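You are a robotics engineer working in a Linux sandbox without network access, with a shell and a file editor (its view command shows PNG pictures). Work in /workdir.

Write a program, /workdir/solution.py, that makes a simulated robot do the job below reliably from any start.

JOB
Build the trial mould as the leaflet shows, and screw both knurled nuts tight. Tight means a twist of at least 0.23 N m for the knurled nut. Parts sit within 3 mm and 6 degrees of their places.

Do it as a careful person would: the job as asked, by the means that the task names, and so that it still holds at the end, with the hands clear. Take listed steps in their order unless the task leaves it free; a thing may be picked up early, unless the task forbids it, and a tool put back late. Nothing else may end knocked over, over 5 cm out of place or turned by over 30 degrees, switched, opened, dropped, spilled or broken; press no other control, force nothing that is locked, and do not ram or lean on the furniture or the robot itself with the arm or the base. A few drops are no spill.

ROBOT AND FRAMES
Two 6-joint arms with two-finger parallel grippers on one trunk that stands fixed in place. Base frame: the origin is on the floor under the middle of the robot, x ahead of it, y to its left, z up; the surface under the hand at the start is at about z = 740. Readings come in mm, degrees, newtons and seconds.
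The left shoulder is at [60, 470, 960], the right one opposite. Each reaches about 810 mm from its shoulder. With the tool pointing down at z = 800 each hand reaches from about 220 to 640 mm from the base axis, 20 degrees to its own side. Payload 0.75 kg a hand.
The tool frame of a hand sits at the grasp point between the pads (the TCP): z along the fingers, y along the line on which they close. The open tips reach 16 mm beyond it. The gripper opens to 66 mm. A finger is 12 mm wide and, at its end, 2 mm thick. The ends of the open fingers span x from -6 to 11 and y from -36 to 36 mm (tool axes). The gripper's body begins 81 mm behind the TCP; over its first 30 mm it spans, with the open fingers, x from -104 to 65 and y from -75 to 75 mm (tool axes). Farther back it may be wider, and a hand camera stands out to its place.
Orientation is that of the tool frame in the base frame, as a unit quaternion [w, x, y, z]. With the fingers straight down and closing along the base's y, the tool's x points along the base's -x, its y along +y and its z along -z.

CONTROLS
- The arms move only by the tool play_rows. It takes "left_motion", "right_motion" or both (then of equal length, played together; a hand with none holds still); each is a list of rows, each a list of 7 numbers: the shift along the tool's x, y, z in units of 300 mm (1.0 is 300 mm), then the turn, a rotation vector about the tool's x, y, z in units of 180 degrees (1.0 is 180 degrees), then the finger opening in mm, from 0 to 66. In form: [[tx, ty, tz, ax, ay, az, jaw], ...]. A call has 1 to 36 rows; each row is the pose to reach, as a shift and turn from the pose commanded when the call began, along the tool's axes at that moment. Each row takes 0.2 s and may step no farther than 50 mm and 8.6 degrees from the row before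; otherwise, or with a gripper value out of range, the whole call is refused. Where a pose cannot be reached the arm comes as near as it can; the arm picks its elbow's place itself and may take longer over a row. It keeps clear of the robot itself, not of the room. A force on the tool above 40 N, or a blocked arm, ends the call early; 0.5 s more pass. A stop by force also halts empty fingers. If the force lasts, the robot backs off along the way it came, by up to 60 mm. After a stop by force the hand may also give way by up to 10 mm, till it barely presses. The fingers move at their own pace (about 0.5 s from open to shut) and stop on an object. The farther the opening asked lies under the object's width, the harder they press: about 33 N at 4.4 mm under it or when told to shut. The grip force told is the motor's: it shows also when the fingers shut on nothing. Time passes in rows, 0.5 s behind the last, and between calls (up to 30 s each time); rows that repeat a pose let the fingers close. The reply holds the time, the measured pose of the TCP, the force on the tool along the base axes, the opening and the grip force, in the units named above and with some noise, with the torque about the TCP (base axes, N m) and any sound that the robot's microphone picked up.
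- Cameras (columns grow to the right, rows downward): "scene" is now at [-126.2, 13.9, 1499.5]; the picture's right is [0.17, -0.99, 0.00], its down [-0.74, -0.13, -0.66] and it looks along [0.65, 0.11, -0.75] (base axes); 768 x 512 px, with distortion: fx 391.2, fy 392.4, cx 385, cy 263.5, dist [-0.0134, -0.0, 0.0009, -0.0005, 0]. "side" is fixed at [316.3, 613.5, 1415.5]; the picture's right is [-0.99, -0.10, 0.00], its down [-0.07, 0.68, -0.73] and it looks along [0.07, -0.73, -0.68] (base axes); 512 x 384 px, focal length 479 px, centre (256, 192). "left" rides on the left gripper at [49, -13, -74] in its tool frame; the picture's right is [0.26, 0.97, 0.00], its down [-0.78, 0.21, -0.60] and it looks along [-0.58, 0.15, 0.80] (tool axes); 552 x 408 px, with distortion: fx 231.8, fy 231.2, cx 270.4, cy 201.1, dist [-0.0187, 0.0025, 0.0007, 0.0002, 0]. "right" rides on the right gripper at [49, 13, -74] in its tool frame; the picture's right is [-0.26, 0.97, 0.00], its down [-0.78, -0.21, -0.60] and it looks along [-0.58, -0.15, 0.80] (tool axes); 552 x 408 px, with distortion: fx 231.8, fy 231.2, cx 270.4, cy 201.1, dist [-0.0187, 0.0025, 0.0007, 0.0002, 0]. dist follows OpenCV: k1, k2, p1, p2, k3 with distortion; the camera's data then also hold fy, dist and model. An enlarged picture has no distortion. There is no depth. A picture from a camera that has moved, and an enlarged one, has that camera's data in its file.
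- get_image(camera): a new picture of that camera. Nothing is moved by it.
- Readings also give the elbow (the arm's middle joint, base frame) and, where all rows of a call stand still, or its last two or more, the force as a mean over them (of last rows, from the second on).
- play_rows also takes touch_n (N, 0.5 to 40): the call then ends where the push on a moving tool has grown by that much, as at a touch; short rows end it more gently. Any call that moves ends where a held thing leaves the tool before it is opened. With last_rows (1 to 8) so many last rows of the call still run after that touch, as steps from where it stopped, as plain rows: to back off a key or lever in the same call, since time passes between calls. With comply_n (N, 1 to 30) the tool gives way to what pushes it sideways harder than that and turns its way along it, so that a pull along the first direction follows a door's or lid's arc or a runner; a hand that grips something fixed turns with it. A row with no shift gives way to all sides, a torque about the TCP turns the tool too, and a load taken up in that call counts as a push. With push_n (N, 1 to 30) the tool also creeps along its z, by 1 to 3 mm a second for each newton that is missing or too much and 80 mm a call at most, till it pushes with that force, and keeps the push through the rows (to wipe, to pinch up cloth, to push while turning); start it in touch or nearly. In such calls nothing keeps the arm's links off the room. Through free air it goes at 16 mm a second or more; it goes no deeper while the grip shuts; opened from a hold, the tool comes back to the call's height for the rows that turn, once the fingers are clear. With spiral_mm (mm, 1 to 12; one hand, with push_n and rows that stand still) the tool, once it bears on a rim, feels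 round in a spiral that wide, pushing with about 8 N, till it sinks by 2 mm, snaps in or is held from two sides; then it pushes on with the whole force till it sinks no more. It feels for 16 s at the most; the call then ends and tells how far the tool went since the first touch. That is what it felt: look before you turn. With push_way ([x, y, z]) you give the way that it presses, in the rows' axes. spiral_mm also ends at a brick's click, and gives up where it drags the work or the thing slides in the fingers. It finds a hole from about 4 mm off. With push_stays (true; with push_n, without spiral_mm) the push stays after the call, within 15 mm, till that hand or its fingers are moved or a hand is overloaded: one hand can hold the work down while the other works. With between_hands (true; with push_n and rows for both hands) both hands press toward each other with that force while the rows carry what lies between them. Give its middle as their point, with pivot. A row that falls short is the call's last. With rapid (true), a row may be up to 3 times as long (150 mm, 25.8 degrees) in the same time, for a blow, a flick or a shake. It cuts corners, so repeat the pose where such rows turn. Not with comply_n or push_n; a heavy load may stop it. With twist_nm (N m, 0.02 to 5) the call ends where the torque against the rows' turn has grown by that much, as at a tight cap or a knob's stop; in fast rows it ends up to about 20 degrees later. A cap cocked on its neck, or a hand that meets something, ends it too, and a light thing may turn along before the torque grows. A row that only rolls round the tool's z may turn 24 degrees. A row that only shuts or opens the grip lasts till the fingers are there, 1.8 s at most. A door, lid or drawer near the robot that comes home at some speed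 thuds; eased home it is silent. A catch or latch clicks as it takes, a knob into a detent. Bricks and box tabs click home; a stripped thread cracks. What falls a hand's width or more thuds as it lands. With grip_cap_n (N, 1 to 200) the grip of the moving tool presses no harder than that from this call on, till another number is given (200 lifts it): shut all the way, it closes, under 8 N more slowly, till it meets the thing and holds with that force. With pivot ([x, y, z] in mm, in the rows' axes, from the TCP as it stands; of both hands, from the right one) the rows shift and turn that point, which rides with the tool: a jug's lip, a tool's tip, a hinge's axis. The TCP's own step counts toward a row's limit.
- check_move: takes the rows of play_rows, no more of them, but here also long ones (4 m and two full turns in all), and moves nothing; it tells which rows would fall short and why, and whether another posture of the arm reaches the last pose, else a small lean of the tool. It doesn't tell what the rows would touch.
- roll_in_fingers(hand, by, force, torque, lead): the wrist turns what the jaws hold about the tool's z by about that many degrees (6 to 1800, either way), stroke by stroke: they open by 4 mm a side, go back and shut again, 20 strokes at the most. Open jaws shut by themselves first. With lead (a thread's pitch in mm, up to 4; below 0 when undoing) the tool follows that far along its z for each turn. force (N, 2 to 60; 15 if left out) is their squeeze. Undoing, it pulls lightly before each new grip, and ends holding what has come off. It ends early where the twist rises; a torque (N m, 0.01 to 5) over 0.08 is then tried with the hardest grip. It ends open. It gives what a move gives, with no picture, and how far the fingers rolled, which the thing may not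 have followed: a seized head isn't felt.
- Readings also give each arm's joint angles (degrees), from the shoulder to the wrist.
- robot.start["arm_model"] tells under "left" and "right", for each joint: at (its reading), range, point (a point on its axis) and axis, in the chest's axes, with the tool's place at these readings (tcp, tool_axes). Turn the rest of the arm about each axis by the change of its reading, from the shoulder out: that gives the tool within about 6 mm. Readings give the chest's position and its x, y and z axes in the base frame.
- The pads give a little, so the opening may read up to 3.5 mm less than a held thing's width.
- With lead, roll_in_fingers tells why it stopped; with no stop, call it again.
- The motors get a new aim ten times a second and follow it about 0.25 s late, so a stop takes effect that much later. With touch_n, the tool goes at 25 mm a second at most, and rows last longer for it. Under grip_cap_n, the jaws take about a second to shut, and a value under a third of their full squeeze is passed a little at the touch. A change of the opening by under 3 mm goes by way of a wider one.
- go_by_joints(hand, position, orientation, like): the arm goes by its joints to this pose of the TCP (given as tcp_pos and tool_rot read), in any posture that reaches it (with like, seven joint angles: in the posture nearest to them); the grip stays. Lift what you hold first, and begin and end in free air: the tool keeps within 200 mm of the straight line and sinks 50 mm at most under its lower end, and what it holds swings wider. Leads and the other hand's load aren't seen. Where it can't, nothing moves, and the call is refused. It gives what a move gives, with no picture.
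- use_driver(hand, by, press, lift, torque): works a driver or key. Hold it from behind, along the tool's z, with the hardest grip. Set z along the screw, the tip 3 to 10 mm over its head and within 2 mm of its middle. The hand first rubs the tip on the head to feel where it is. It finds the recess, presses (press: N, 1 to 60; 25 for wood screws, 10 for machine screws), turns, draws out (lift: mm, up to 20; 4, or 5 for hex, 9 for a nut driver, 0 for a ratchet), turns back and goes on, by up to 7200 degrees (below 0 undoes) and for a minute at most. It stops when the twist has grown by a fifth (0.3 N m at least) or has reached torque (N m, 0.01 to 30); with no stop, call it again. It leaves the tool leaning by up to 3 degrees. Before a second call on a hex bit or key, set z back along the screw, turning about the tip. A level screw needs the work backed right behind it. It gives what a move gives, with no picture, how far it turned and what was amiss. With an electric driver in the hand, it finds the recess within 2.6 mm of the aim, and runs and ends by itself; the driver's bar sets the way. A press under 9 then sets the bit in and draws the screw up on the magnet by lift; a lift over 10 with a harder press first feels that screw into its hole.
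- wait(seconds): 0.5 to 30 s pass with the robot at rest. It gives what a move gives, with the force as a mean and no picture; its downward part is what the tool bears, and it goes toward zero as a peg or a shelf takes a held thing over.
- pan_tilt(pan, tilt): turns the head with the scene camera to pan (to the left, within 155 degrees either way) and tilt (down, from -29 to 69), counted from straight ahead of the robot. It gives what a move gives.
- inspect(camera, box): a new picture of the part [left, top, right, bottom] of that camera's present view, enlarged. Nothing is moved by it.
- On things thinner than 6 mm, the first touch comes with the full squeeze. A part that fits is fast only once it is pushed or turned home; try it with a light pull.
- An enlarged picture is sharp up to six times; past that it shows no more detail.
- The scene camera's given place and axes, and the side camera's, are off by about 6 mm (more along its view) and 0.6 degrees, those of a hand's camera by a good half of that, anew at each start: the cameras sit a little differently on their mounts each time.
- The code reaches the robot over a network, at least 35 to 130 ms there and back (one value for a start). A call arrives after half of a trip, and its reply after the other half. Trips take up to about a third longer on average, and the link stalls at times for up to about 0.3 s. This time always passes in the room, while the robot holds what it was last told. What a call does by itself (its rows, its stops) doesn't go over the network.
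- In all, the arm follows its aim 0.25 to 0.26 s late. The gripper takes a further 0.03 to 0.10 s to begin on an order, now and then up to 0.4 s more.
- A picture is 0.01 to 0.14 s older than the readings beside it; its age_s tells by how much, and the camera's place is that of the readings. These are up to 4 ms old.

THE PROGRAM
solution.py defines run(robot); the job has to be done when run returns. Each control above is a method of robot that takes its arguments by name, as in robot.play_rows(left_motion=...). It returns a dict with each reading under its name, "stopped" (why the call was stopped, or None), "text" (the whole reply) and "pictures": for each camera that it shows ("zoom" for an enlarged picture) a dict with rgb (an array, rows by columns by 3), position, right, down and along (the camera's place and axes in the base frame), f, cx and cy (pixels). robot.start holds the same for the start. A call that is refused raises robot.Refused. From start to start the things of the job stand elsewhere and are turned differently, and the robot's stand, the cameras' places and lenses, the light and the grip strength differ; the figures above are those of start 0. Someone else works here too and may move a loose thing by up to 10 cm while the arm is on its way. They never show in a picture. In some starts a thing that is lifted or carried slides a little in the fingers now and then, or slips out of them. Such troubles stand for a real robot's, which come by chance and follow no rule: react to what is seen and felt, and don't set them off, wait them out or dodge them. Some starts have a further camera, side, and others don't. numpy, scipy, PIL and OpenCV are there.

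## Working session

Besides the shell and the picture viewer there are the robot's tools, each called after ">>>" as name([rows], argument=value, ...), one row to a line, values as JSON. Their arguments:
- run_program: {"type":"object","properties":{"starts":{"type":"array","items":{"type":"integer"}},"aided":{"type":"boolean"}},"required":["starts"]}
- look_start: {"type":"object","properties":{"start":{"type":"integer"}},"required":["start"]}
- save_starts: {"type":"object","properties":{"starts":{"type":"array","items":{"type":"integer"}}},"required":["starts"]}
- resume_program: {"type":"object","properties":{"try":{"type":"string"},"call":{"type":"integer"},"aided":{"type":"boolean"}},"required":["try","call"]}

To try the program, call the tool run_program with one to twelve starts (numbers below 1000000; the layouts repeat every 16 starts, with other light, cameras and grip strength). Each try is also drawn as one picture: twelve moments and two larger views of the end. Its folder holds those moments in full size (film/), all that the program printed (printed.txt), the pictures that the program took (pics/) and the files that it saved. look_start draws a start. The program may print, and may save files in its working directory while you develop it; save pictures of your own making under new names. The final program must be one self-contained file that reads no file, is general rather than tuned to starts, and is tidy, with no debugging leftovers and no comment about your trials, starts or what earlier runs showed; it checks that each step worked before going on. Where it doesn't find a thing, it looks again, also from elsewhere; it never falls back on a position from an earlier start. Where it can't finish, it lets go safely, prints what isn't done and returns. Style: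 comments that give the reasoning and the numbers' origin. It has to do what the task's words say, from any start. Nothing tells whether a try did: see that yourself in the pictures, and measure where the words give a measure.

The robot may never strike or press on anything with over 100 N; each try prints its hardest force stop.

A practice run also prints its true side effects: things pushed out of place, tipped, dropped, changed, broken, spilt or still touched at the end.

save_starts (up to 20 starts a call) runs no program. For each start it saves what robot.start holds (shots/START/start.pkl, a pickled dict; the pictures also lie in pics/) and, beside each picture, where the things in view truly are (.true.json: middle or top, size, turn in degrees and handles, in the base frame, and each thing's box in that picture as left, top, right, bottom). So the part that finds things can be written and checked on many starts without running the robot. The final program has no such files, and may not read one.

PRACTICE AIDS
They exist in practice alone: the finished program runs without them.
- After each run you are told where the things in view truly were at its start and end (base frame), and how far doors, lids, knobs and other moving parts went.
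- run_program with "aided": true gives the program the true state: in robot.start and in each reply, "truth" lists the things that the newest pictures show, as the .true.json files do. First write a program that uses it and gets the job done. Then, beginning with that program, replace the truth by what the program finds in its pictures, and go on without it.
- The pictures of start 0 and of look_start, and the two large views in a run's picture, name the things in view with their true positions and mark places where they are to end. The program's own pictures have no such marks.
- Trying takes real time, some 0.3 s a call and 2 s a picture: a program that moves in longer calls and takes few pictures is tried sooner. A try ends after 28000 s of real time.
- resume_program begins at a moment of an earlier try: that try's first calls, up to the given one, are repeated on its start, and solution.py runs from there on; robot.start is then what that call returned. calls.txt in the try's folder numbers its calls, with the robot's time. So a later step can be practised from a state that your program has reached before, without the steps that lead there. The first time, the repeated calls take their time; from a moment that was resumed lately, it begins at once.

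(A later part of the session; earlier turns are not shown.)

View /workdir/runs/036_start111/film.png

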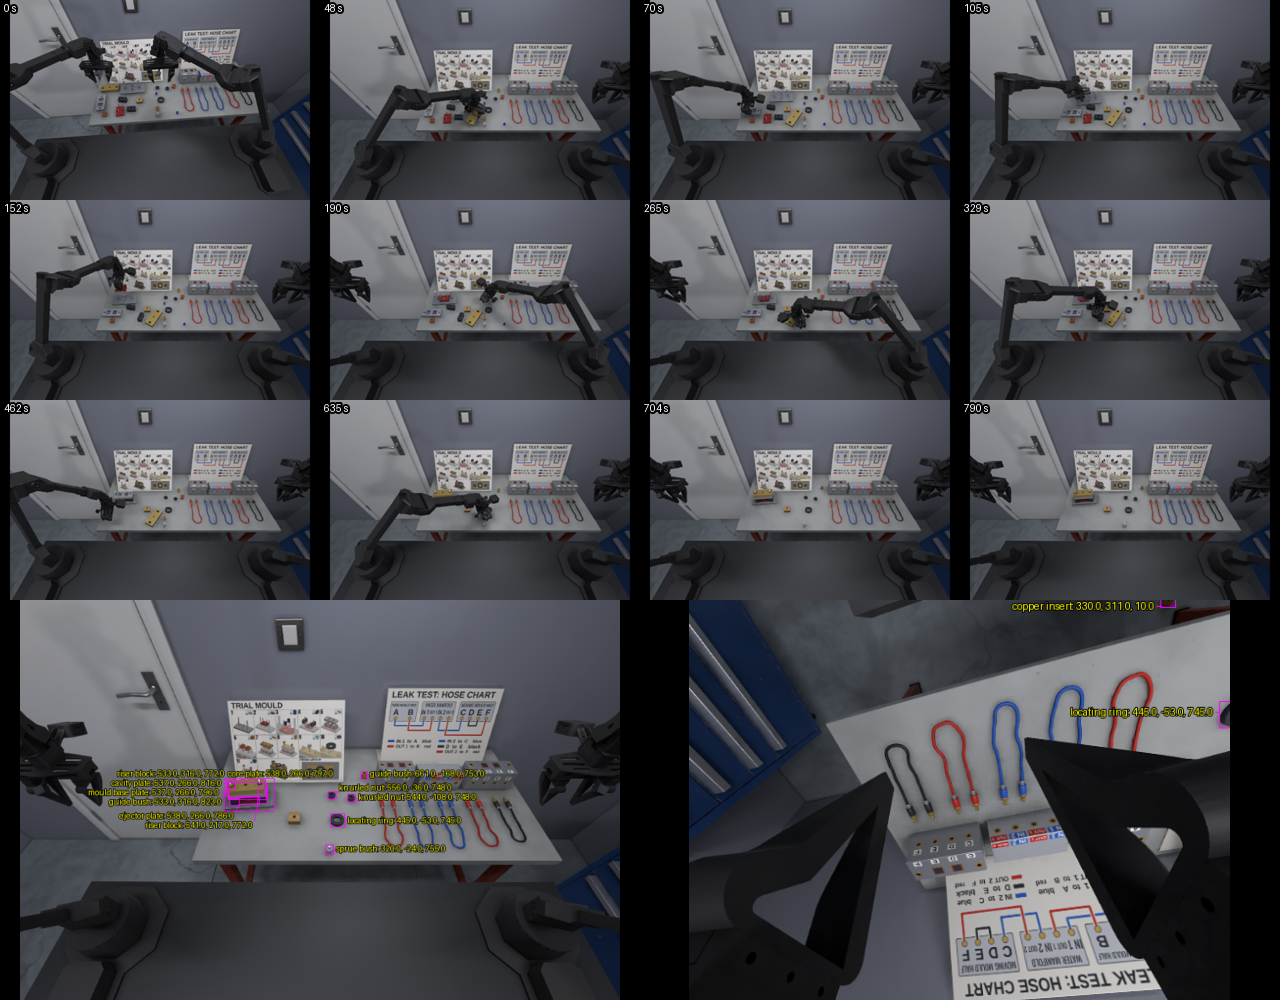

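View /workdir/runs/036_start112/film.png

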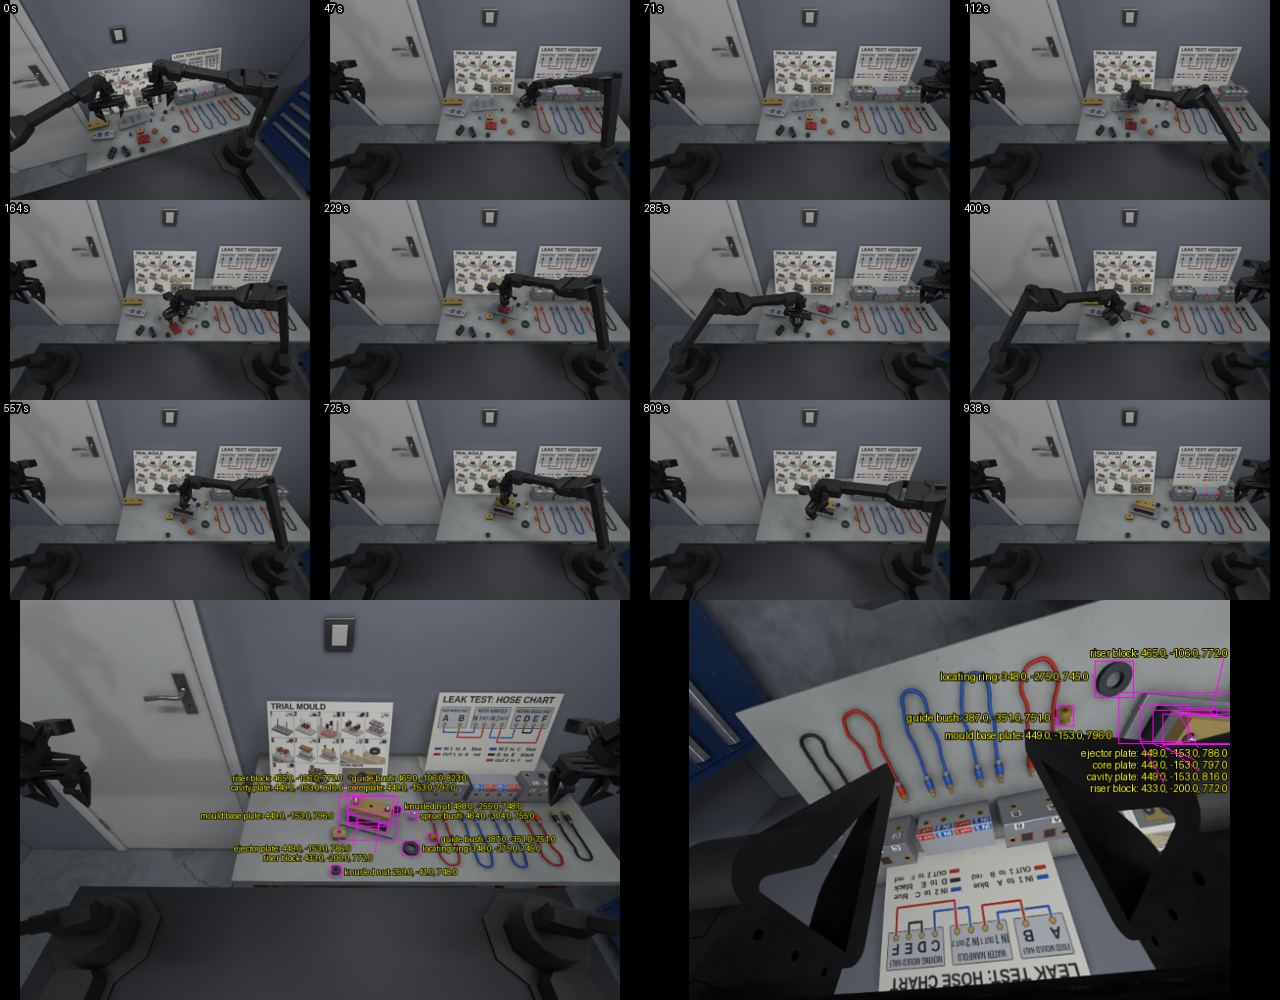

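```bash
cd /workdir; ls runs/036_start111 runs/036_start111/pics | head -40; ls runs/036_start111/pics | wc -l; head -30 runs/036_start111/calls.txt; cat dev/mk.py; cat dev/replay.py | head -60
```

```text
runs/036_start111:
calls.txt
film
film.png
pics
printed.txt
solution.py

runs/036_start111/pics:
000_left.json
000_left.png
000_right.json
000_right.png
000_scene.json
000_scene.png
000_side.json
000_side.png
007_scene.json
007_scene.png
008_zoom.json
008_zoom.png
009_zoom.json
009_zoom.png
012_left.json
012_left.png
015_left.json
015_left.png
024_left.json
024_left.png
033_left.json
033_left.png
041_left.json
041_left.png
050_left.json
050_left.png
064_left.json
064_left.png
078_left.json
078_left.png
080_left.json
198
1 2.7 s play_rows
2 3.5 s go_by_joints
3 7.2 s play_rows
4 8.1 s go_by_joints
5 9.3 s pan_tilt
6 9.4 s get_image
7 9.6 s inspect
8 9.7 s inspect
9 24.0 s play_rows
10 24.2 s get_image
11 31.7 s play_rows
12 31.8 s get_image
13 33.9 s play_rows
14 35.7 s play_rows
15 37.6 s play_rows
16 38.6 s play_rows
17 40.3 s play_rows
18 47.7 s play_rows
19 47.8 s get_image
20 49.1 s play_rows
21 50.2 s play_rows
22 51.7 s play_rows
23 52.7 s play_rows
24 54.2 s play_rows
25 58.8 s play_rows
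26 59.1 s get_image
27 61.1 s play_rows
28 63.0 s play_rows
29 64.0 s play_rows
30 65.7 s play_rows
# mk.py [run state]  -> builds solution.py with instrumentation, optionally resuming from a saved state
import sys,glob,base64,ast
s=''.join(open(f).read() for f in sorted(glob.glob('/workdir/src/*.py')))+'\n\n'+open('/workdir/dev/tail.py').read()
if len(sys.argv)>2:
    n=int(sys.argv[2]); s+='\nSTATE=%r; OFFSET=%d\n'%(base64.b64encode(open('/workdir/runs/%s/s%04d.z'%(sys.argv[1],n),'rb').read()),n)
ast.parse(s); open('/workdir/solution.py','w').write(s)
# replay.py run [state]: runs the present sources on a run's recorded replies, in /tmp/rp
import sys,os,pickle,glob,base64
def setup(run,state=None,out='/tmp/rp'):
    os.makedirs(out,exist_ok=True); os.chdir(out)
    for f in glob.glob('v*.jpg'): os.remove(f)
    g={'__name__':'sol'}
    for f in sorted(glob.glob('/workdir/src/*.py'))+['/workdir/dev/tail.py']: exec(compile(open(f).read(),f,'exec'),g)
    start,rec,*more=pickle.load(open('/workdir/runs/%s/rec.pkl'%run,'rb')); st,off=more or (None,0)
    if state is not None: rec=rec[state-off:]; off=state; st=base64.b64encode(open('/workdir/runs/%s/s%04d.z'%(run,state),'rb').read())
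    g['STATE'],g['OFFSET']=st,off
    class R:
        class Refused(Exception): pass
        def __getattr__(s,name):
            def call(**k):
                if not rec or rec[0][0]!=name: raise RuntimeError('replay ends: wanted %s, have %s'%(name,rec[0][0] if rec else None))
                r=rec.pop(0)[2]
                if isinstance(r,str): raise s.Refused(r)
                return r
            return call
    r=R(); r.start=start; return g,r
def job(run,state):
    g,r=setup(run,state); g['SPY'][0]=g['Spy'](r); return g,g['_load'](base64.b64decode(g['STATE']))
if __name__=='__main__':
    g,r=setup(sys.argv[1],int(sys.argv[2]) if len(sys.argv)>2 else None); g['run'](r)
```

```bash
cd /workdir && cat src/70_hands.py
```

```text
# --------------------------------------------------------------------------
# Handling the parts
# --------------------------------------------------------------------------

class Hands(Eyes):
    """Picks parts up, sets them down, pulls plates and fits parts."""

    def __init__(self, robot):
        super().__init__(robot)
        self.tight = []     # the steps whose nuts have been felt to be tight

    def park(self, arm):
        if norm(arm.read[:3, 3] - arm.parking[:3, 3]) > 60:
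            self.travel(arm, arm.parking)

    def travel(self, arm, goal):
        """Up, across by the joints, and down, as low as clears all by 12 mm."""
        if goal is not arm.parking:
            self.park(next(other for other in self.arms if other is not arm))
        relief, points, start = self.bench.relief([arm.held]), arm.skin()[::2], arm.tool
        # An empty hand goes over all loose parts, as they may have been moved.
        for level in range(int(TABLE + (30 if arm.held else TALLEST + TIP + 12)), 1100, 15):
            a, b = (raised(T, max(0, level - T[2, 3])) for T in (start, goal))
            ends = [inverse(arm.shoulder, T) for T in (a, b)]
            n = int(max(norm(gap(a, b)[:3]) / 12, np.abs(ends[1] - ends[0]).max() / 6)) + 2
            if all(relief.depth(apply(forward(arm.shoulder, q), points), 12) <= -8
                   for q in np.linspace(*ends, n)):
                break
        path = arm.line(start, a, 25)
        if not arm.in_step:
            arm.follow(path)
            arm.resync()
            path = []
        across = np.linspace(arm.joints(a), arm.joints(b), n // 3 + 2)[1:]
        arm.follow(path + list(across) + arm.line(b, goal, 20))

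    def inspect_from(self, arm, T):
        """Goes to a pose and looks. Parts that should show and don't are forgotten."""
        if not arm.calibration.samples:
            # Before its first look a hand may be 15 mm and 6 degrees off.
            first = tool_at(np.array([400, 130 * arm.side, TABLE + 160]), -45 * arm.side, 0)
            self.travel(arm, first)
            self.look(arm)
        self.travel(arm, T)
        shown = self.look(arm)
        for part, (share, count) in shown.items():
            if share < self.GONE and count >= 40 and part in self.bench.loose:
                self.forget(part)
        return shown

    def hover_over(self, arm, part, T):
        """Goes to where the camera sees a part well, over the pose T, and looks."""
        rise = max(25, self.bench.relief().depth(apply(T, arm.skin()), 8) + 5,
                   part.top + 12 + TIP - T[2, 3])
        known = len(self.bench.parts)
        share, _ = self.inspect_from(arm, raised(T, rise)).get(part, (0, 0))
        if part.strayed and self.lies_otherwise(part, arm.view, arm.in_view):
            if part not in self.bench.parts:
                self.bench.parts.append(part)
            raise Trouble(f"the {part.name} lies another way than it seemed to")
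        if share < self.SEEN and part in self.bench.loose:
            self.forget(part)
        if share < self.SEEN or len(self.bench.parts) < known:
            raise Trouble(f"not where it was: {', '.join(self.bench.lacking) or part.name}")

    def grip(self, arm, part, T, width):
        """Looks at a part, comes down on it at the pose T and shuts the fingers."""
        in_part = inv(part.pose) @ T
        arm.jaw = min(66.0, width + PLAY)
        self.hover_over(arm, part, T)
        T = part.pose @ in_part
        above = raised(T, np.clip(part.top + TIP + 4 - T[2, 3], 8, 25))
        arm.settle(above, 1.5)
        arm.descend(T, 4)
        if abs(arm.tool[2, 3] - T[2, 3]) > 1.2:
            arm.descend(T, 4)
        if arm.tool[2, 3] - T[2, 3] > 3:
            raise Trouble(f"the fingers didn't get down beside the {part.name}")
        tool = arm.tool
        arm.shut_on(part.name, width)
        return tool

    def pick(self, arm, part, hold):
        planned = inv(hold.tool) @ part.pose
        tool = self.grip(arm, part, hold.tool, hold.grip.width)
        arm.held, arm.grip = part, planned
        if part.on_table:
            arm.taken_from = part.pose
        arm.grip[[0, 2], 3] = (inv(tool) @ part.pose)[[0, 2], 3]
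        arm.take_load(WEIGHTS[part.kind])
        arm.move(raised(arm.tool, 25), 6, learn=0.8)

    def let_go(self, arm):
        arm.set_jaw(arm.width + PLAY)
        arm.held = None

    def set_down(self, arm, pose):
        """Puts the held part on the table."""
        part = arm.held
        self.travel(arm, raised(pose, 20) @ inv(arm.grip))
        # It may have slid in the fingers on the way.
        self.look(arm)
        arm.move(raised(pose, 12) @ inv(arm.grip), 4)
        arm.descend(raised(pose, 4) @ inv(arm.grip), 4)
        arm.take_load(0)
        arm.descend(raised(pose, -1.5) @ inv(arm.grip), 2.5, learn=0)
        miss = gap(pose, arm.tool @ arm.grip)
        self.let_go(arm)
        part.pose, part.doubt = nudged(pose, miss * (1, 1, 0, 0, 0, 1), pose[:3, 3]), 2.0
        arm.move(raised(arm.tool, 30), 8, learn=0)

    def carry(self, part, shift):
        shift.arm.taken_from = shift.pose
        self.pick(shift.arm, part, shift.hold)
        self.set_down(shift.arm, shift.pose)

    def towing_hold(self, part, tow):
        """The tool's pose, in a plate's frame, for pulling it."""
        arm, relief, base = tow.arm, self.bench.relief([part]), part.kind == "base"
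        own, points = Relief(self.bench.foreign * 0, [part]), gripper_skin(30 if base else 1)
        hitch, best = apply(part.pose, (tow.hitch, 0, 0)), (np.inf, None)
        way = unit(apply(tow.poses[-1], (tow.hitch, 0, 0)) - hitch)
        # The shut fingers go 7 mm into a hole before they wedge.
        heights = (26, 40, 55) if base else (part.shape.high[2] - 7,)
        for height, tilt, yaw in itertools.product(heights, TILTS, range(0, 360, 10)):
            # A pillar creeps along the pads, so it is best pulled square to them,
            # and held 8 mm farther from the tips than other things.
            T = tool_at(hitch + (0, 0, height), yaw, tilt) @ upright(0, 0, 8 * base)
            poses = [pose @ inv(part.pose) @ T for pose in [part.pose] + tow.poses[::-3]]
            cost = strain(arm, T) + base * (height / 25 + 2 * (1 - abs(way @ T[:3, 1])))
            if (cost < best[0] and all(map(arm.reaches, poses + [raised(T, 90)]))
                    and not (base and own.depth(apply(T, points), 3) > 0)
                    and all(relief.depth(apply(P, points), 8) <= 0 for P in poses)):
                best = cost, inv(part.pose) @ T
        if best[1] is None:
            raise Trouble(f"there is no way to take hold of the {part.name}")
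        return best[1]

    def tow(self, part, tow):
        """Pulls a plate along, with a look and a fresh hold every 80 mm."""
        arm, in_part = tow.arm, self.towing_hold(part, tow)
        pull = self.pull_by_pillar if part.kind == "base" else self.pull_by_hole
        arm.jaw = 30.0
        self.hover_over(arm, part, part.pose @ in_part)
        arm.settle(raised(part.pose @ in_part, 20), 2)
        for poses in np.array_split(tow.poses, (len(tow.poses) + 9) // 10):
            pull(arm, part, in_part, list(poses[1::2]) + [poses[-1]] * 2)
            self.look(arm)
        arm.move(raised(arm.tool, 100 if part.kind == "base" else 30), 12, learn=0)
        part.doubt = max(part.doubt, 2)
        self.look(arm)

    def drag(self, arm, part, in_part, T, learn):
        """Moves the tool, and notes where the plate has followed it to."""
        arm.move(T, 5, learn)
        end = arm.tool @ inv(in_part)
        self.bench.move(part, upright(end[0, 3], end[1, 3], TABLE, yaw_of(end)), 10)

    def pull_by_pillar(self, arm, part, in_part, poses):
        arm.move(part.pose @ in_part, 6)
        arm.shut_on("pillar", 9.8)
        # The drag of some 13 N holds the soft arm back, and is learnt as sag.
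        arm.take_load(1)
        for pose in poses:
            self.drag(arm, part, in_part, pose @ in_part, 0.8)
        arm.take_load(0)
        arm.relax()
        arm.set_jaw(30)

    def pull_by_hole(self, arm, part, in_part, poses):
        """With the shut fingers in the hole, aimed 5 mm too low to keep them there."""
        arm.jaw = 1.0
        arm.settle(raised(part.pose @ in_part, 12), 1.5)
        arm.descend(raised(part.pose @ in_part, -3), 3, learn=0)
        if arm.tool[2, 3] - (part.pose @ in_part)[2, 3] > 4.5:
            raise Trouble(f"the fingers didn't get into the {part.name}'s hole")
        for pose in poses[:-1]:
            self.drag(arm, part, in_part, raised(pose @ in_part, -5), 0)
        arm.relax()
        arm.move(raised(arm.tool, 30), 5, learn=0)

    def sink(self, arm, seat, short):
        """Lowers the held part onto its pins, till it is so many mm short of its
        seat; with none, till it is felt to rest there.

        The arm yields about 0.7 N a millimetre, so steps of 9 mm press no harder
        than 7 N. A part that stalls on a chamfer is stirred in. One on a flat rim
        doesn't slide, so it is set down anew, ever farther from the middle.
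        """
        def left():
            return (arm.tool @ arm.grip)[2, 3] - seat[2, 3] - short

        misses, rim = 0, np.inf
        while True:
            before = left()
            step = min(9, before + (4 if short == 0 else 0))
            arm.descend(raised(arm.tool, -step), 2.5, learn=0)
            if before - left() < 0.5 * step and left() > 1.8:
                misses, rim = (misses + 1, rim) if left() > rim - 2.5 else (0, left())
                if misses > 24:
                    raise Trouble(f"the {arm.held.name} stuck {left():.1f} mm short")
                if misses % 6 == 1:
                    # Perhaps it has only slid in the fingers, and is home.
                    self.look(arm)
                    rim = left()
                if misses and left() > 1.8:
                    # A sunflower's pattern covers a disc evenly at any count.
                    x, y, _ = turn(2, 137.5 * misses) @ (0.45 * np.sqrt(misses - 1), 0, 0)
                    spot = seat @ upright(x, y, rim + short, 0.4 * np.sin(misses))
                    arm.peck(spot @ inv(arm.grip), 4, 5)
                if left() > max(rim - 2.5, 1.8):
                    arm.stir(5, 4)
            elif left() <= 1.8:
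                return

    def screw(self, arm, step):
        """Turns the nut that rests on its thread down and tight, stroke by stroke.

        It has 7.6 mm to go at 1.25 mm a turn, which makes eight strokes. A light
        grip walks off the knurl, so each stroke has the full squeeze.
        """
        width, idle, twists = GRIPS["nut"][0].width, [], []
        for stroke in range(14):
            # The tips keep 4 mm over the ring; the nut draws them down bit by bit.
            T = frame(turn(2, yaw_of(arm.tool) + 180) @ DOWN,
                      self.bench.seat(step)[:3, 3] + (0, 0, TIP + 4))
            if stroke == 0 or norm(gap(arm.tool, T)[:3]) > 2:
                arm.settle(T, 1.0)
            arm.roll(-150 - arm.q[5])
            arm.shut_on("knurled nut", width)
            if arm.roll(290, twist_nm=0.15):
                idle.append(arm.twist)
                arm.relax()
            else:
                twists.append(self.tighten(arm, np.median(idle or [0.15])))
            # Opened under load, as easing the wrist first might turn the nut back.
            arm.set_jaw(width + PLAY)
            # A weak grip slips on the knurl at 0.28 N m; three grips get the most out of it.
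            if max(twists, default=0) > (TIGHT if len(twists) < 3 else JUST_TIGHT):
                self.tight.append(step)
                return
        raise Trouble("a knurled nut turns without getting tight")

    def tighten(self, arm, idle):
        """Turns on in small steps till the nut is TIGHT, and returns the highest
        twist, less the idle one that is the joint's friction. It rises by only
        0.008 N m a degree and a reading scatters by 0.04, so four are averaged."""
        twists, most = [0, 0, 0], 0
        while arm.q[5] < 165 and len(twists) < 50 and most <= TIGHT:
            arm.roll(1.5)
            twists.append(arm.twist - idle)
            most = max(most, np.mean(twists[-4:]))
        return most

    def fit(self, arm, step):
        """Brings the held part over its seat, threads it on and lets it go there."""
        part, bench = arm.held, self.bench

        def tool_for(height, flip):
            return bench.seat(step) @ upright(0, 0, height, flip) @ inv(arm.grip)

        # A round part is held with the fingers across the mould, like the others.
        if not KINDS[part.kind].period:
            arm.grip = arm.grip @ upright(0, 0, 0, yaw_of(inv(arm.grip) @ frame(DOWN)))
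        flip = min((0, 180), key=lambda flip: abs(inverse(arm.shoulder, tool_for(0, flip))[5]))
        top = TABLE + PILLAR_TOP - bench.seat(step)[2, 3]
        over = tool_for(top + 14, flip)
        if part.shape.radius > 60:
            # A plate hides the mould from the camera, so that is looked at from the side.
            self.inspect_from(arm, min((over @ upright(0, s * 62, 0) for s in BOTH),
                                       key=lambda T: stretch(arm.shoulder, T)))
            arm.move(over)
            self.look(arm)
        else:
            self.inspect_from(arm, over)
        if top > step.entry + 10:
            arm.settle(tool_for(max(step.entry, top - 30) + 6, flip), 1.5)
            self.look(arm)
        for _ in range(3):
            arm.settle(tool_for(step.entry + 4, flip), 0.7)
            self.look(arm)
            if norm(gap(arm.tool, tool_for(0, flip))[:2]) < 0.9:
                break
        home = tool_for(0, flip)
        # Where the hand can't follow it all the way, the part is let go at least
        # 8 mm down its pins, and slides home by itself.
        short = bench.relief([part]).depth(apply(home, gripper_skin(arm.width + PLAY)), 1.5)
        short = min(short + 1.5, step.entry - 8) if short > 2 else 0
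        self.sink(arm, home @ arm.grip, 8 if part.kind == "nut" else short)
        arm.take_load(0)
        arm.relax()
        self.let_go(arm)
        if part.kind == "nut":
            self.screw(arm, step)
        self.withdraw(arm, part)

    def withdraw(self, arm, part):
        """Lifts the open hand off a fitted part, and sees that it is home."""
        self.bench.parts.remove(part)
        self.bench.stuck.clear()
        self.bench.mould[0].doubt = 1.0
        arm.move(raised(arm.tool, 35), 8, learn=0)
        if not self.check_seat(arm, self.SEEN):
            raise Trouble(f"the {part.name} isn't seen on its seat")

    def check_seat(self, arm, least):
        """Looks whether the leaflet's next part is home, and notes it if it is
        there or on its way there."""
        bench = self.bench
        self.look(arm)
        share, part = self.height_on_pins(arm.view, arm.in_view)
        if share < least:
            return False
        bench.parts.append(part)
        seat = bench.seat(bench.step)
        # A round part's height shows less well, but it can only stall 14 mm short or more.
        if (part.place[2] - seat[2, 3] > (3 if KINDS[part.kind].period else 7)
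                or part.kind == "nut" and bench.step not in self.tight):
            return False
        part.pose, part.doubt = seat, 0.7
        bench.mould.append(part)
        return True
```

```bash
cd /workdir && cat src/65_eyes.py; ls runs/036_start111/pics | grep png | tr '\n' ' '
```

```text
# --------------------------------------------------------------------------
# Looking
# --------------------------------------------------------------------------

class Eyes:
    """Keeps the map of the bench and the arms' calibrations up to date."""

    FOUND, SURE = 0.4, 0.6  # true parts have merits of 0.45 to 0.9, other things up to 0.55
    GONE = 0.2              # bare table agrees with a part's edges by some 0.1
    SEEN = 0.35             # and the hands' cameras show over half of their edges
    SEATED = 0.43           # an empty seat has many edges, which agree by up to 0.37

    def __init__(self, robot):
        self.robot, self.bench = robot, Bench()
        self.arms = [Arm(robot, hand) for hand in ("left", "right")]
        self.head = None    # the head's camera, once it looks at the bench
        self.mirages = []   # parts that a hand's camera didn't find at their places
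        self.begun = False

    def enlarged(self, points):
        """The head's picture of the region around these points."""
        uv = self.head.project(points)
        middle, size = (uv.min(0) + uv.max(0)) / 2, np.ptp(uv, axis=0)
        half = max(size[0] / 3, size[1] / 2) * np.array([1.5, 1])
        box = [int(v) for v in np.r_[middle - half, middle + half]]
        return self.robot.inspect(camera="scene", box=box)["pictures"]["zoom"]

    def overview(self):
        """Two enlargements cover all that the arms reach on the bench."""
        halves = [self.enlarged([(x, s * y, z) for x, z in ((230, 740), (720, 790), (660, 860))
                                 for y in (-45, 470)]) for s in BOTH]
        return Overview(joined(*halves), self.head.pose)

    def forget(self, part):
        self.bench.parts.remove(part)
        self.mirages.append(part)

    def find_lacking(self, view, least):
        """Adds the lacking parts that an overview shows with at least this merit.
        Till the work has begun, none can have fallen."""
        bench = self.bench
        for kind in bench.lacking:
            rests = rests_of(kind) if self.begun else [np.eye(4)]
            merit, part = view.find(kind, bench.parts, rests, bench.vacant)
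            if merit and any(m.kind == kind and norm(m.middle - part.middle) < 4
                             for m in self.mirages):
                merit, part = view.find(kind, bench.parts + [part], rests, bench.vacant)
            if merit > least:
                part.doubt, part.strayed = 2.0, self.begun and kind in FALLS
                bench.parts.append(part)
        bench.mould = bench.mould or bench.of_kind("base")

    def first_overview(self):
        """Finds the parts as they stand at the start, and returns the view."""
        self.robot.pan_tilt(pan=0, tilt=50)
        picture = self.robot.get_image(camera="scene")["pictures"]["scene"]
        self.head = Lens(picture, told_pose(picture))
        view, parts = self.overview(), self.bench.parts
        self.find_lacking(view, self.FOUND)
        if not parts:
            raise Trouble("no part is to be seen")
        # The parts' sizes and heights show how the camera really stands.
        camera = Free([view], view.eye, np.array([6, 6, 8, 0.5, 0.5, 0.5]))
        for _ in range(2):
            frees = [camera] + [p.sliding(15) for p in parts]
            fine_fit([(view, p) for p in parts], frees, parts, 1)
        for part in parts:
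            part.doubt = 1.0
        self.head.pose = view.pose
        return view

    def refit(self, view, group, doubts):
        """Slides parts, as one, to where an overview shows them, searching within
        each of these doubts in turn. Returns how well they agree with it."""
        for doubt in doubts:
            slide = group[0].sliding(doubt)
            slide.members = group
            coarse_fit([Trace(view, p, self.bench.parts) for p in group], slide, 1,
                       1500 if doubt < 10 else 6000)
        fine_fit([(view, p) for p in group], [slide], self.bench.parts, 1)
        group[0].doubt = 1.0
        return agreement([view], group, self.bench.parts)

    def check_parts(self, view):
        """Forgets the parts that an overview shows to be gone."""
        bench = self.bench
        for part in bench.mould[:1] + [p for p in bench.parts if p not in bench.mould]:
            group = bench.mould if part in bench.mould else [part]
            share, count = self.refit(view, group, [max(part.doubt, 1.5)])
            if share < self.SEEN and len(group) > 1:
                # A half-built mould looks like no part, so it is sought as a whole.
                self.refit(view, group, (50, 10, 2))
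            elif share < self.SEEN and count > 0.5 * len(Trace(view, part, [])):
                # One that is mostly hidden is left to the hands' cameras.
                bench.parts.remove(part)
        bench.mould = [part for part in bench.mould if part in bench.parts]

    def height_on_pins(self, view, others):
        """How high over its seat the next part is seen, and how well."""
        step, best = self.bench.step, (0.0, None)
        for height in np.arange(0, step.entry + 4, 4):
            part = Part(step.kind, raised(self.bench.seat(step), height))
            free = Free([part], part.middle, np.array([0.7, 0.7, 2.5, 1, 1, 1]))
            fine_fit([(view, part)], [free], others, 1.5)
            share, count = agreement([view], [part], others)
            # A few edges could be anything's.
            best = max(best, (share * count / (count + 10), part), key=lambda b: b[0])
        return best

    def lies_otherwise(self, part, view, others):
        """Tries a part's other attitudes on a close view, and takes a clearly
        better one. An edge speaks for an attitude if it agrees by over SEEN."""
        others = [body for body in others if body is not part]

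        def evidence(rival):
            share, count = agreement([view], [rival], others)
            return (share - self.SEEN) * count

        rivals = [rival for rest in rests_of(part.kind)
                  for rival in best_near(view, part.kind, part.middle, rest, others)]
        best = max(rivals, key=evidence, default=part)
        alike = best.pose[:3, 2] @ part.pose[:3, 2]
        if (1, 180) not in FALLS[part.kind]:
            alike = abs(alike)          # it is the same either way up
        if alike > 0.99 or evidence(best) < max(10, 1.1 * evidence(part)):
            return False
        part.pose = best.pose
        return True

    def fit_mount(self, arm, picture):
        """How a hand's camera really sits on it, from the fingers' edges."""
        view = View(picture, arm.mount)
        fingers = [Body(OUTLINES[s], upright(0, s * arm.width / 2, 0)) for s in BOTH]
        camera = Free([view], view.eye, np.array([3.5, 3.5, 3.5, 0.3, 0.3, 0.3]))
        coarse_fit([Trace(view, finger, []) for finger in fingers], camera, 1, 1000)
        fine_fit([(view, finger) for finger in fingers], [camera], [])
        arm.mount, arm.mount_fitted = view.pose, True

    def fit_held(self, arm, view, tool, fingers):
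        """Where the held part sits in the fingers. They centre it and square it
        to their pads, but it can slide and turn between them."""
        part, best = arm.held, -1
        # A slide is the exception, so it has to show better by 0.06.
        for slide, handicap in ((1.5, 0), (5, 0.06)):
            part.pose = tool @ arm.grip
            free = Free([part], apply(tool, (PAD_X, 0, TIP - 4)),
                        np.array([slide, 0.3, slide, 0.5, 1.7 * slide, 0.5]), tool[:3, :3])
            coarse_fit([Trace(view, part, fingers)], free, 1, 1000)
            fine_fit([(view, part)], [free], fingers, 0.8)
            share = agreement([view], [part], fingers)[0] - handicap
            if share > best:
                best, pose = share, part.pose
        part.pose, arm.grip = pose, inv(tool) @ pose

    def look(self, arm):
        """Finds the hand's true pose, and the parts', from a picture of its
        camera. Returns how well each part in view agrees with the picture."""
        picture = self.robot.get_image(camera=arm.hand)["pictures"][arm.hand]
        if not arm.mount_fitted:
            self.fit_mount(arm, picture)
        offset, spread = arm.calibration.offset(arm.read)
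        tool = nudged(arm.read, offset, arm.read[:3, 3])
        view = View(picture, tool @ arm.mount)
        riding = gripper(tool, arm.width)[:2]
        if arm.held:
            self.fit_held(arm, view, tool, riding)
            riding.append(arm.held)
        parts = [p for p in self.bench.parts if p is not arm.held]
        everything, mould = parts + riding, self.bench.mould
        traces = {p: t for p in parts for t in [Trace(view, p, everything)] if len(t) >= 12}

        hand = Free([view] + riding, tool[:3, 3], spread)
        groups = [[p] for p in traces if p not in mould] + [mould] * any(p in traces for p in mould)
        coarse_fit([traces[p] for group in groups if group[0].doubt < 2.5
                    for p in group if p in traces], hand, 1, 1500)
        slides, shown = [], {}
        for group in groups:
            slide = group[0].sliding()
            slide.members = group
            if group[0].doubt >= 1.5:
                coarse_fit([traces[p] for p in group if p in traces], slide, 1, 1000)
            slides.append(slide)
        # Fitted parts have a little play on their pins.
        plays = [p.sliding() for p in mould[1:] if p in traces]
        left = fine_fit([(view, p) for p in traces], [hand] + slides + plays, everything)
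        for k, slide in enumerate(slides + plays, 1):
            part = slide.members[0]
            share = np.sqrt(np.diag(left)[6 * k:6 * k + 2].max())
            part.doubt = max(0.4, part.doubt * share)
        for part in traces:
            shown[part] = agreement([view], [part], everything)
        arm.calibration.add(arm.read, view.pose @ inv(arm.mount),
                            hand.basis @ left[:6, :6] @ hand.basis.T)
        arm.picture, arm.view, arm.in_view = picture, view, everything
        return shown
000_left.png 000_right.png 000_scene.png 000_side.png 007_scene.png 008_zoom.png 009_zoom.png 012_left.png 015_left.png 024_left.png 033_left.png 041_left.png 050_left.png 064_left.png 078_left.png 080_left.png 083_left.png 090_left.png 099_left.png 106_left.png 110_left.png 114_left.png 121_left.png 125_right.png 127_right.png 135_right.png 144_left.png 152_left.png 155_left.png 159_left.png 166_left.png 169_right.png 178_right.png 187_left.png 195_left.png 197_left.png 203_left.png 207_left.png 214_left.png 220_left.png 222_left.png 229_left.png 232_left.png 249_left.png 252_left.png 258_left.png 260_left.png 277_left.png 279_left.png 286_left.png 288_left.png 295_left.png 301_left.png 313_left.png 316_left.png 318_zoom.png 319_zoom.png 321_left.png 333_zoom.png 334_zoom.png 336_left.png 337_left.png 340_right.png 349_right.png 357_left.png 366_left.png 368_left.png 373_left.png 383_left.png 385_left.png 393_left.png 395_left.png 400_left.png 409_left.png 415_left.png 417_left.png 425_left.png 432_left.png 438_left.png 441_left.png 452_left.png 455_right.png 469_zoom.png 470_zoom.png 471_zoom.png 472_zoom.png 474_left.png 476_zoom.png 477_zoom.png 479_left.png 482_right.png 486_left.png 489_right.png 492_left.png 495_right.png 498_left.png 502_right.png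 504_zoom.png 505_zoom.png 
```

```bash
cd /workdir && cat > dev/sheet.py <<'E'
# sheet.py RUN n1 n2 ... -> /tmp/sheet.png
import sys,glob,cv2,numpy as np
run=sys.argv[1]; ims=[]
for n in sys.argv[2:]:
    f=glob.glob('/workdir/runs/%s/pics/%03d_*.png'%(run,int(n)))[0]
    im=cv2.imread(f); im=cv2.resize(im,(552,408)); cv2.putText(im,f.split('/')[-1],(5,20),0,.7,(0,255,255),2); ims.append(im)
while len(ims)%3: ims.append(ims[0]*0)
cv2.imwrite('/tmp/sheet.png',np.vstack([np.hstack(ims[i:i+3]) for i in range(0,len(ims),3)]))
E
python dev/sheet.py 036_start111 288 295 301 313 316 318 321 333 336 337 340 349; sed -n 268,312p runs/036_start111/calls.txt | tr '\n' ';'
```

```text
268 453.1 s play_rows;269 454.6 s play_rows;270 455.5 s play_rows;271 456.5 s play_rows;272 458.2 s play_rows;273 458.3 s get_image;274 462.4 s play_rows;275 462.6 s get_image;276 468.2 s play_rows;277 468.4 s inspect;278 468.5 s inspect;279 475.9 s play_rows;280 476.1 s get_image;281 478.7 s play_rows;282 480.6 s play_rows;283 481.9 s play_rows;284 482.9 s play_rows;285 484.6 s play_rows;286 487.6 s play_rows;287 488.6 s play_rows;288 489.6 s play_rows;289 490.5 s go_by_joints;290 493.8 s play_rows;291 493.9 s inspect;292 494.1 s inspect;293 498.9 s play_rows;294 499.0 s get_image;295 499.5 s get_image;296 504.1 s play_rows;297 508.6 s play_rows;298 508.7 s get_image;299 510.8 s play_rows;300 512.6 s play_rows;301 513.9 s play_rows;302 514.8 s play_rows;303 515.8 s play_rows;304 517.5 s play_rows;305 520.9 s play_rows;306 521.0 s get_image;307 522.5 s play_rows;308 523.6 s play_rows;309 524.5 s play_rows;310 526.5 s play_rows;311 527.9 s play_rows;312 532.9 s play_rows;
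```

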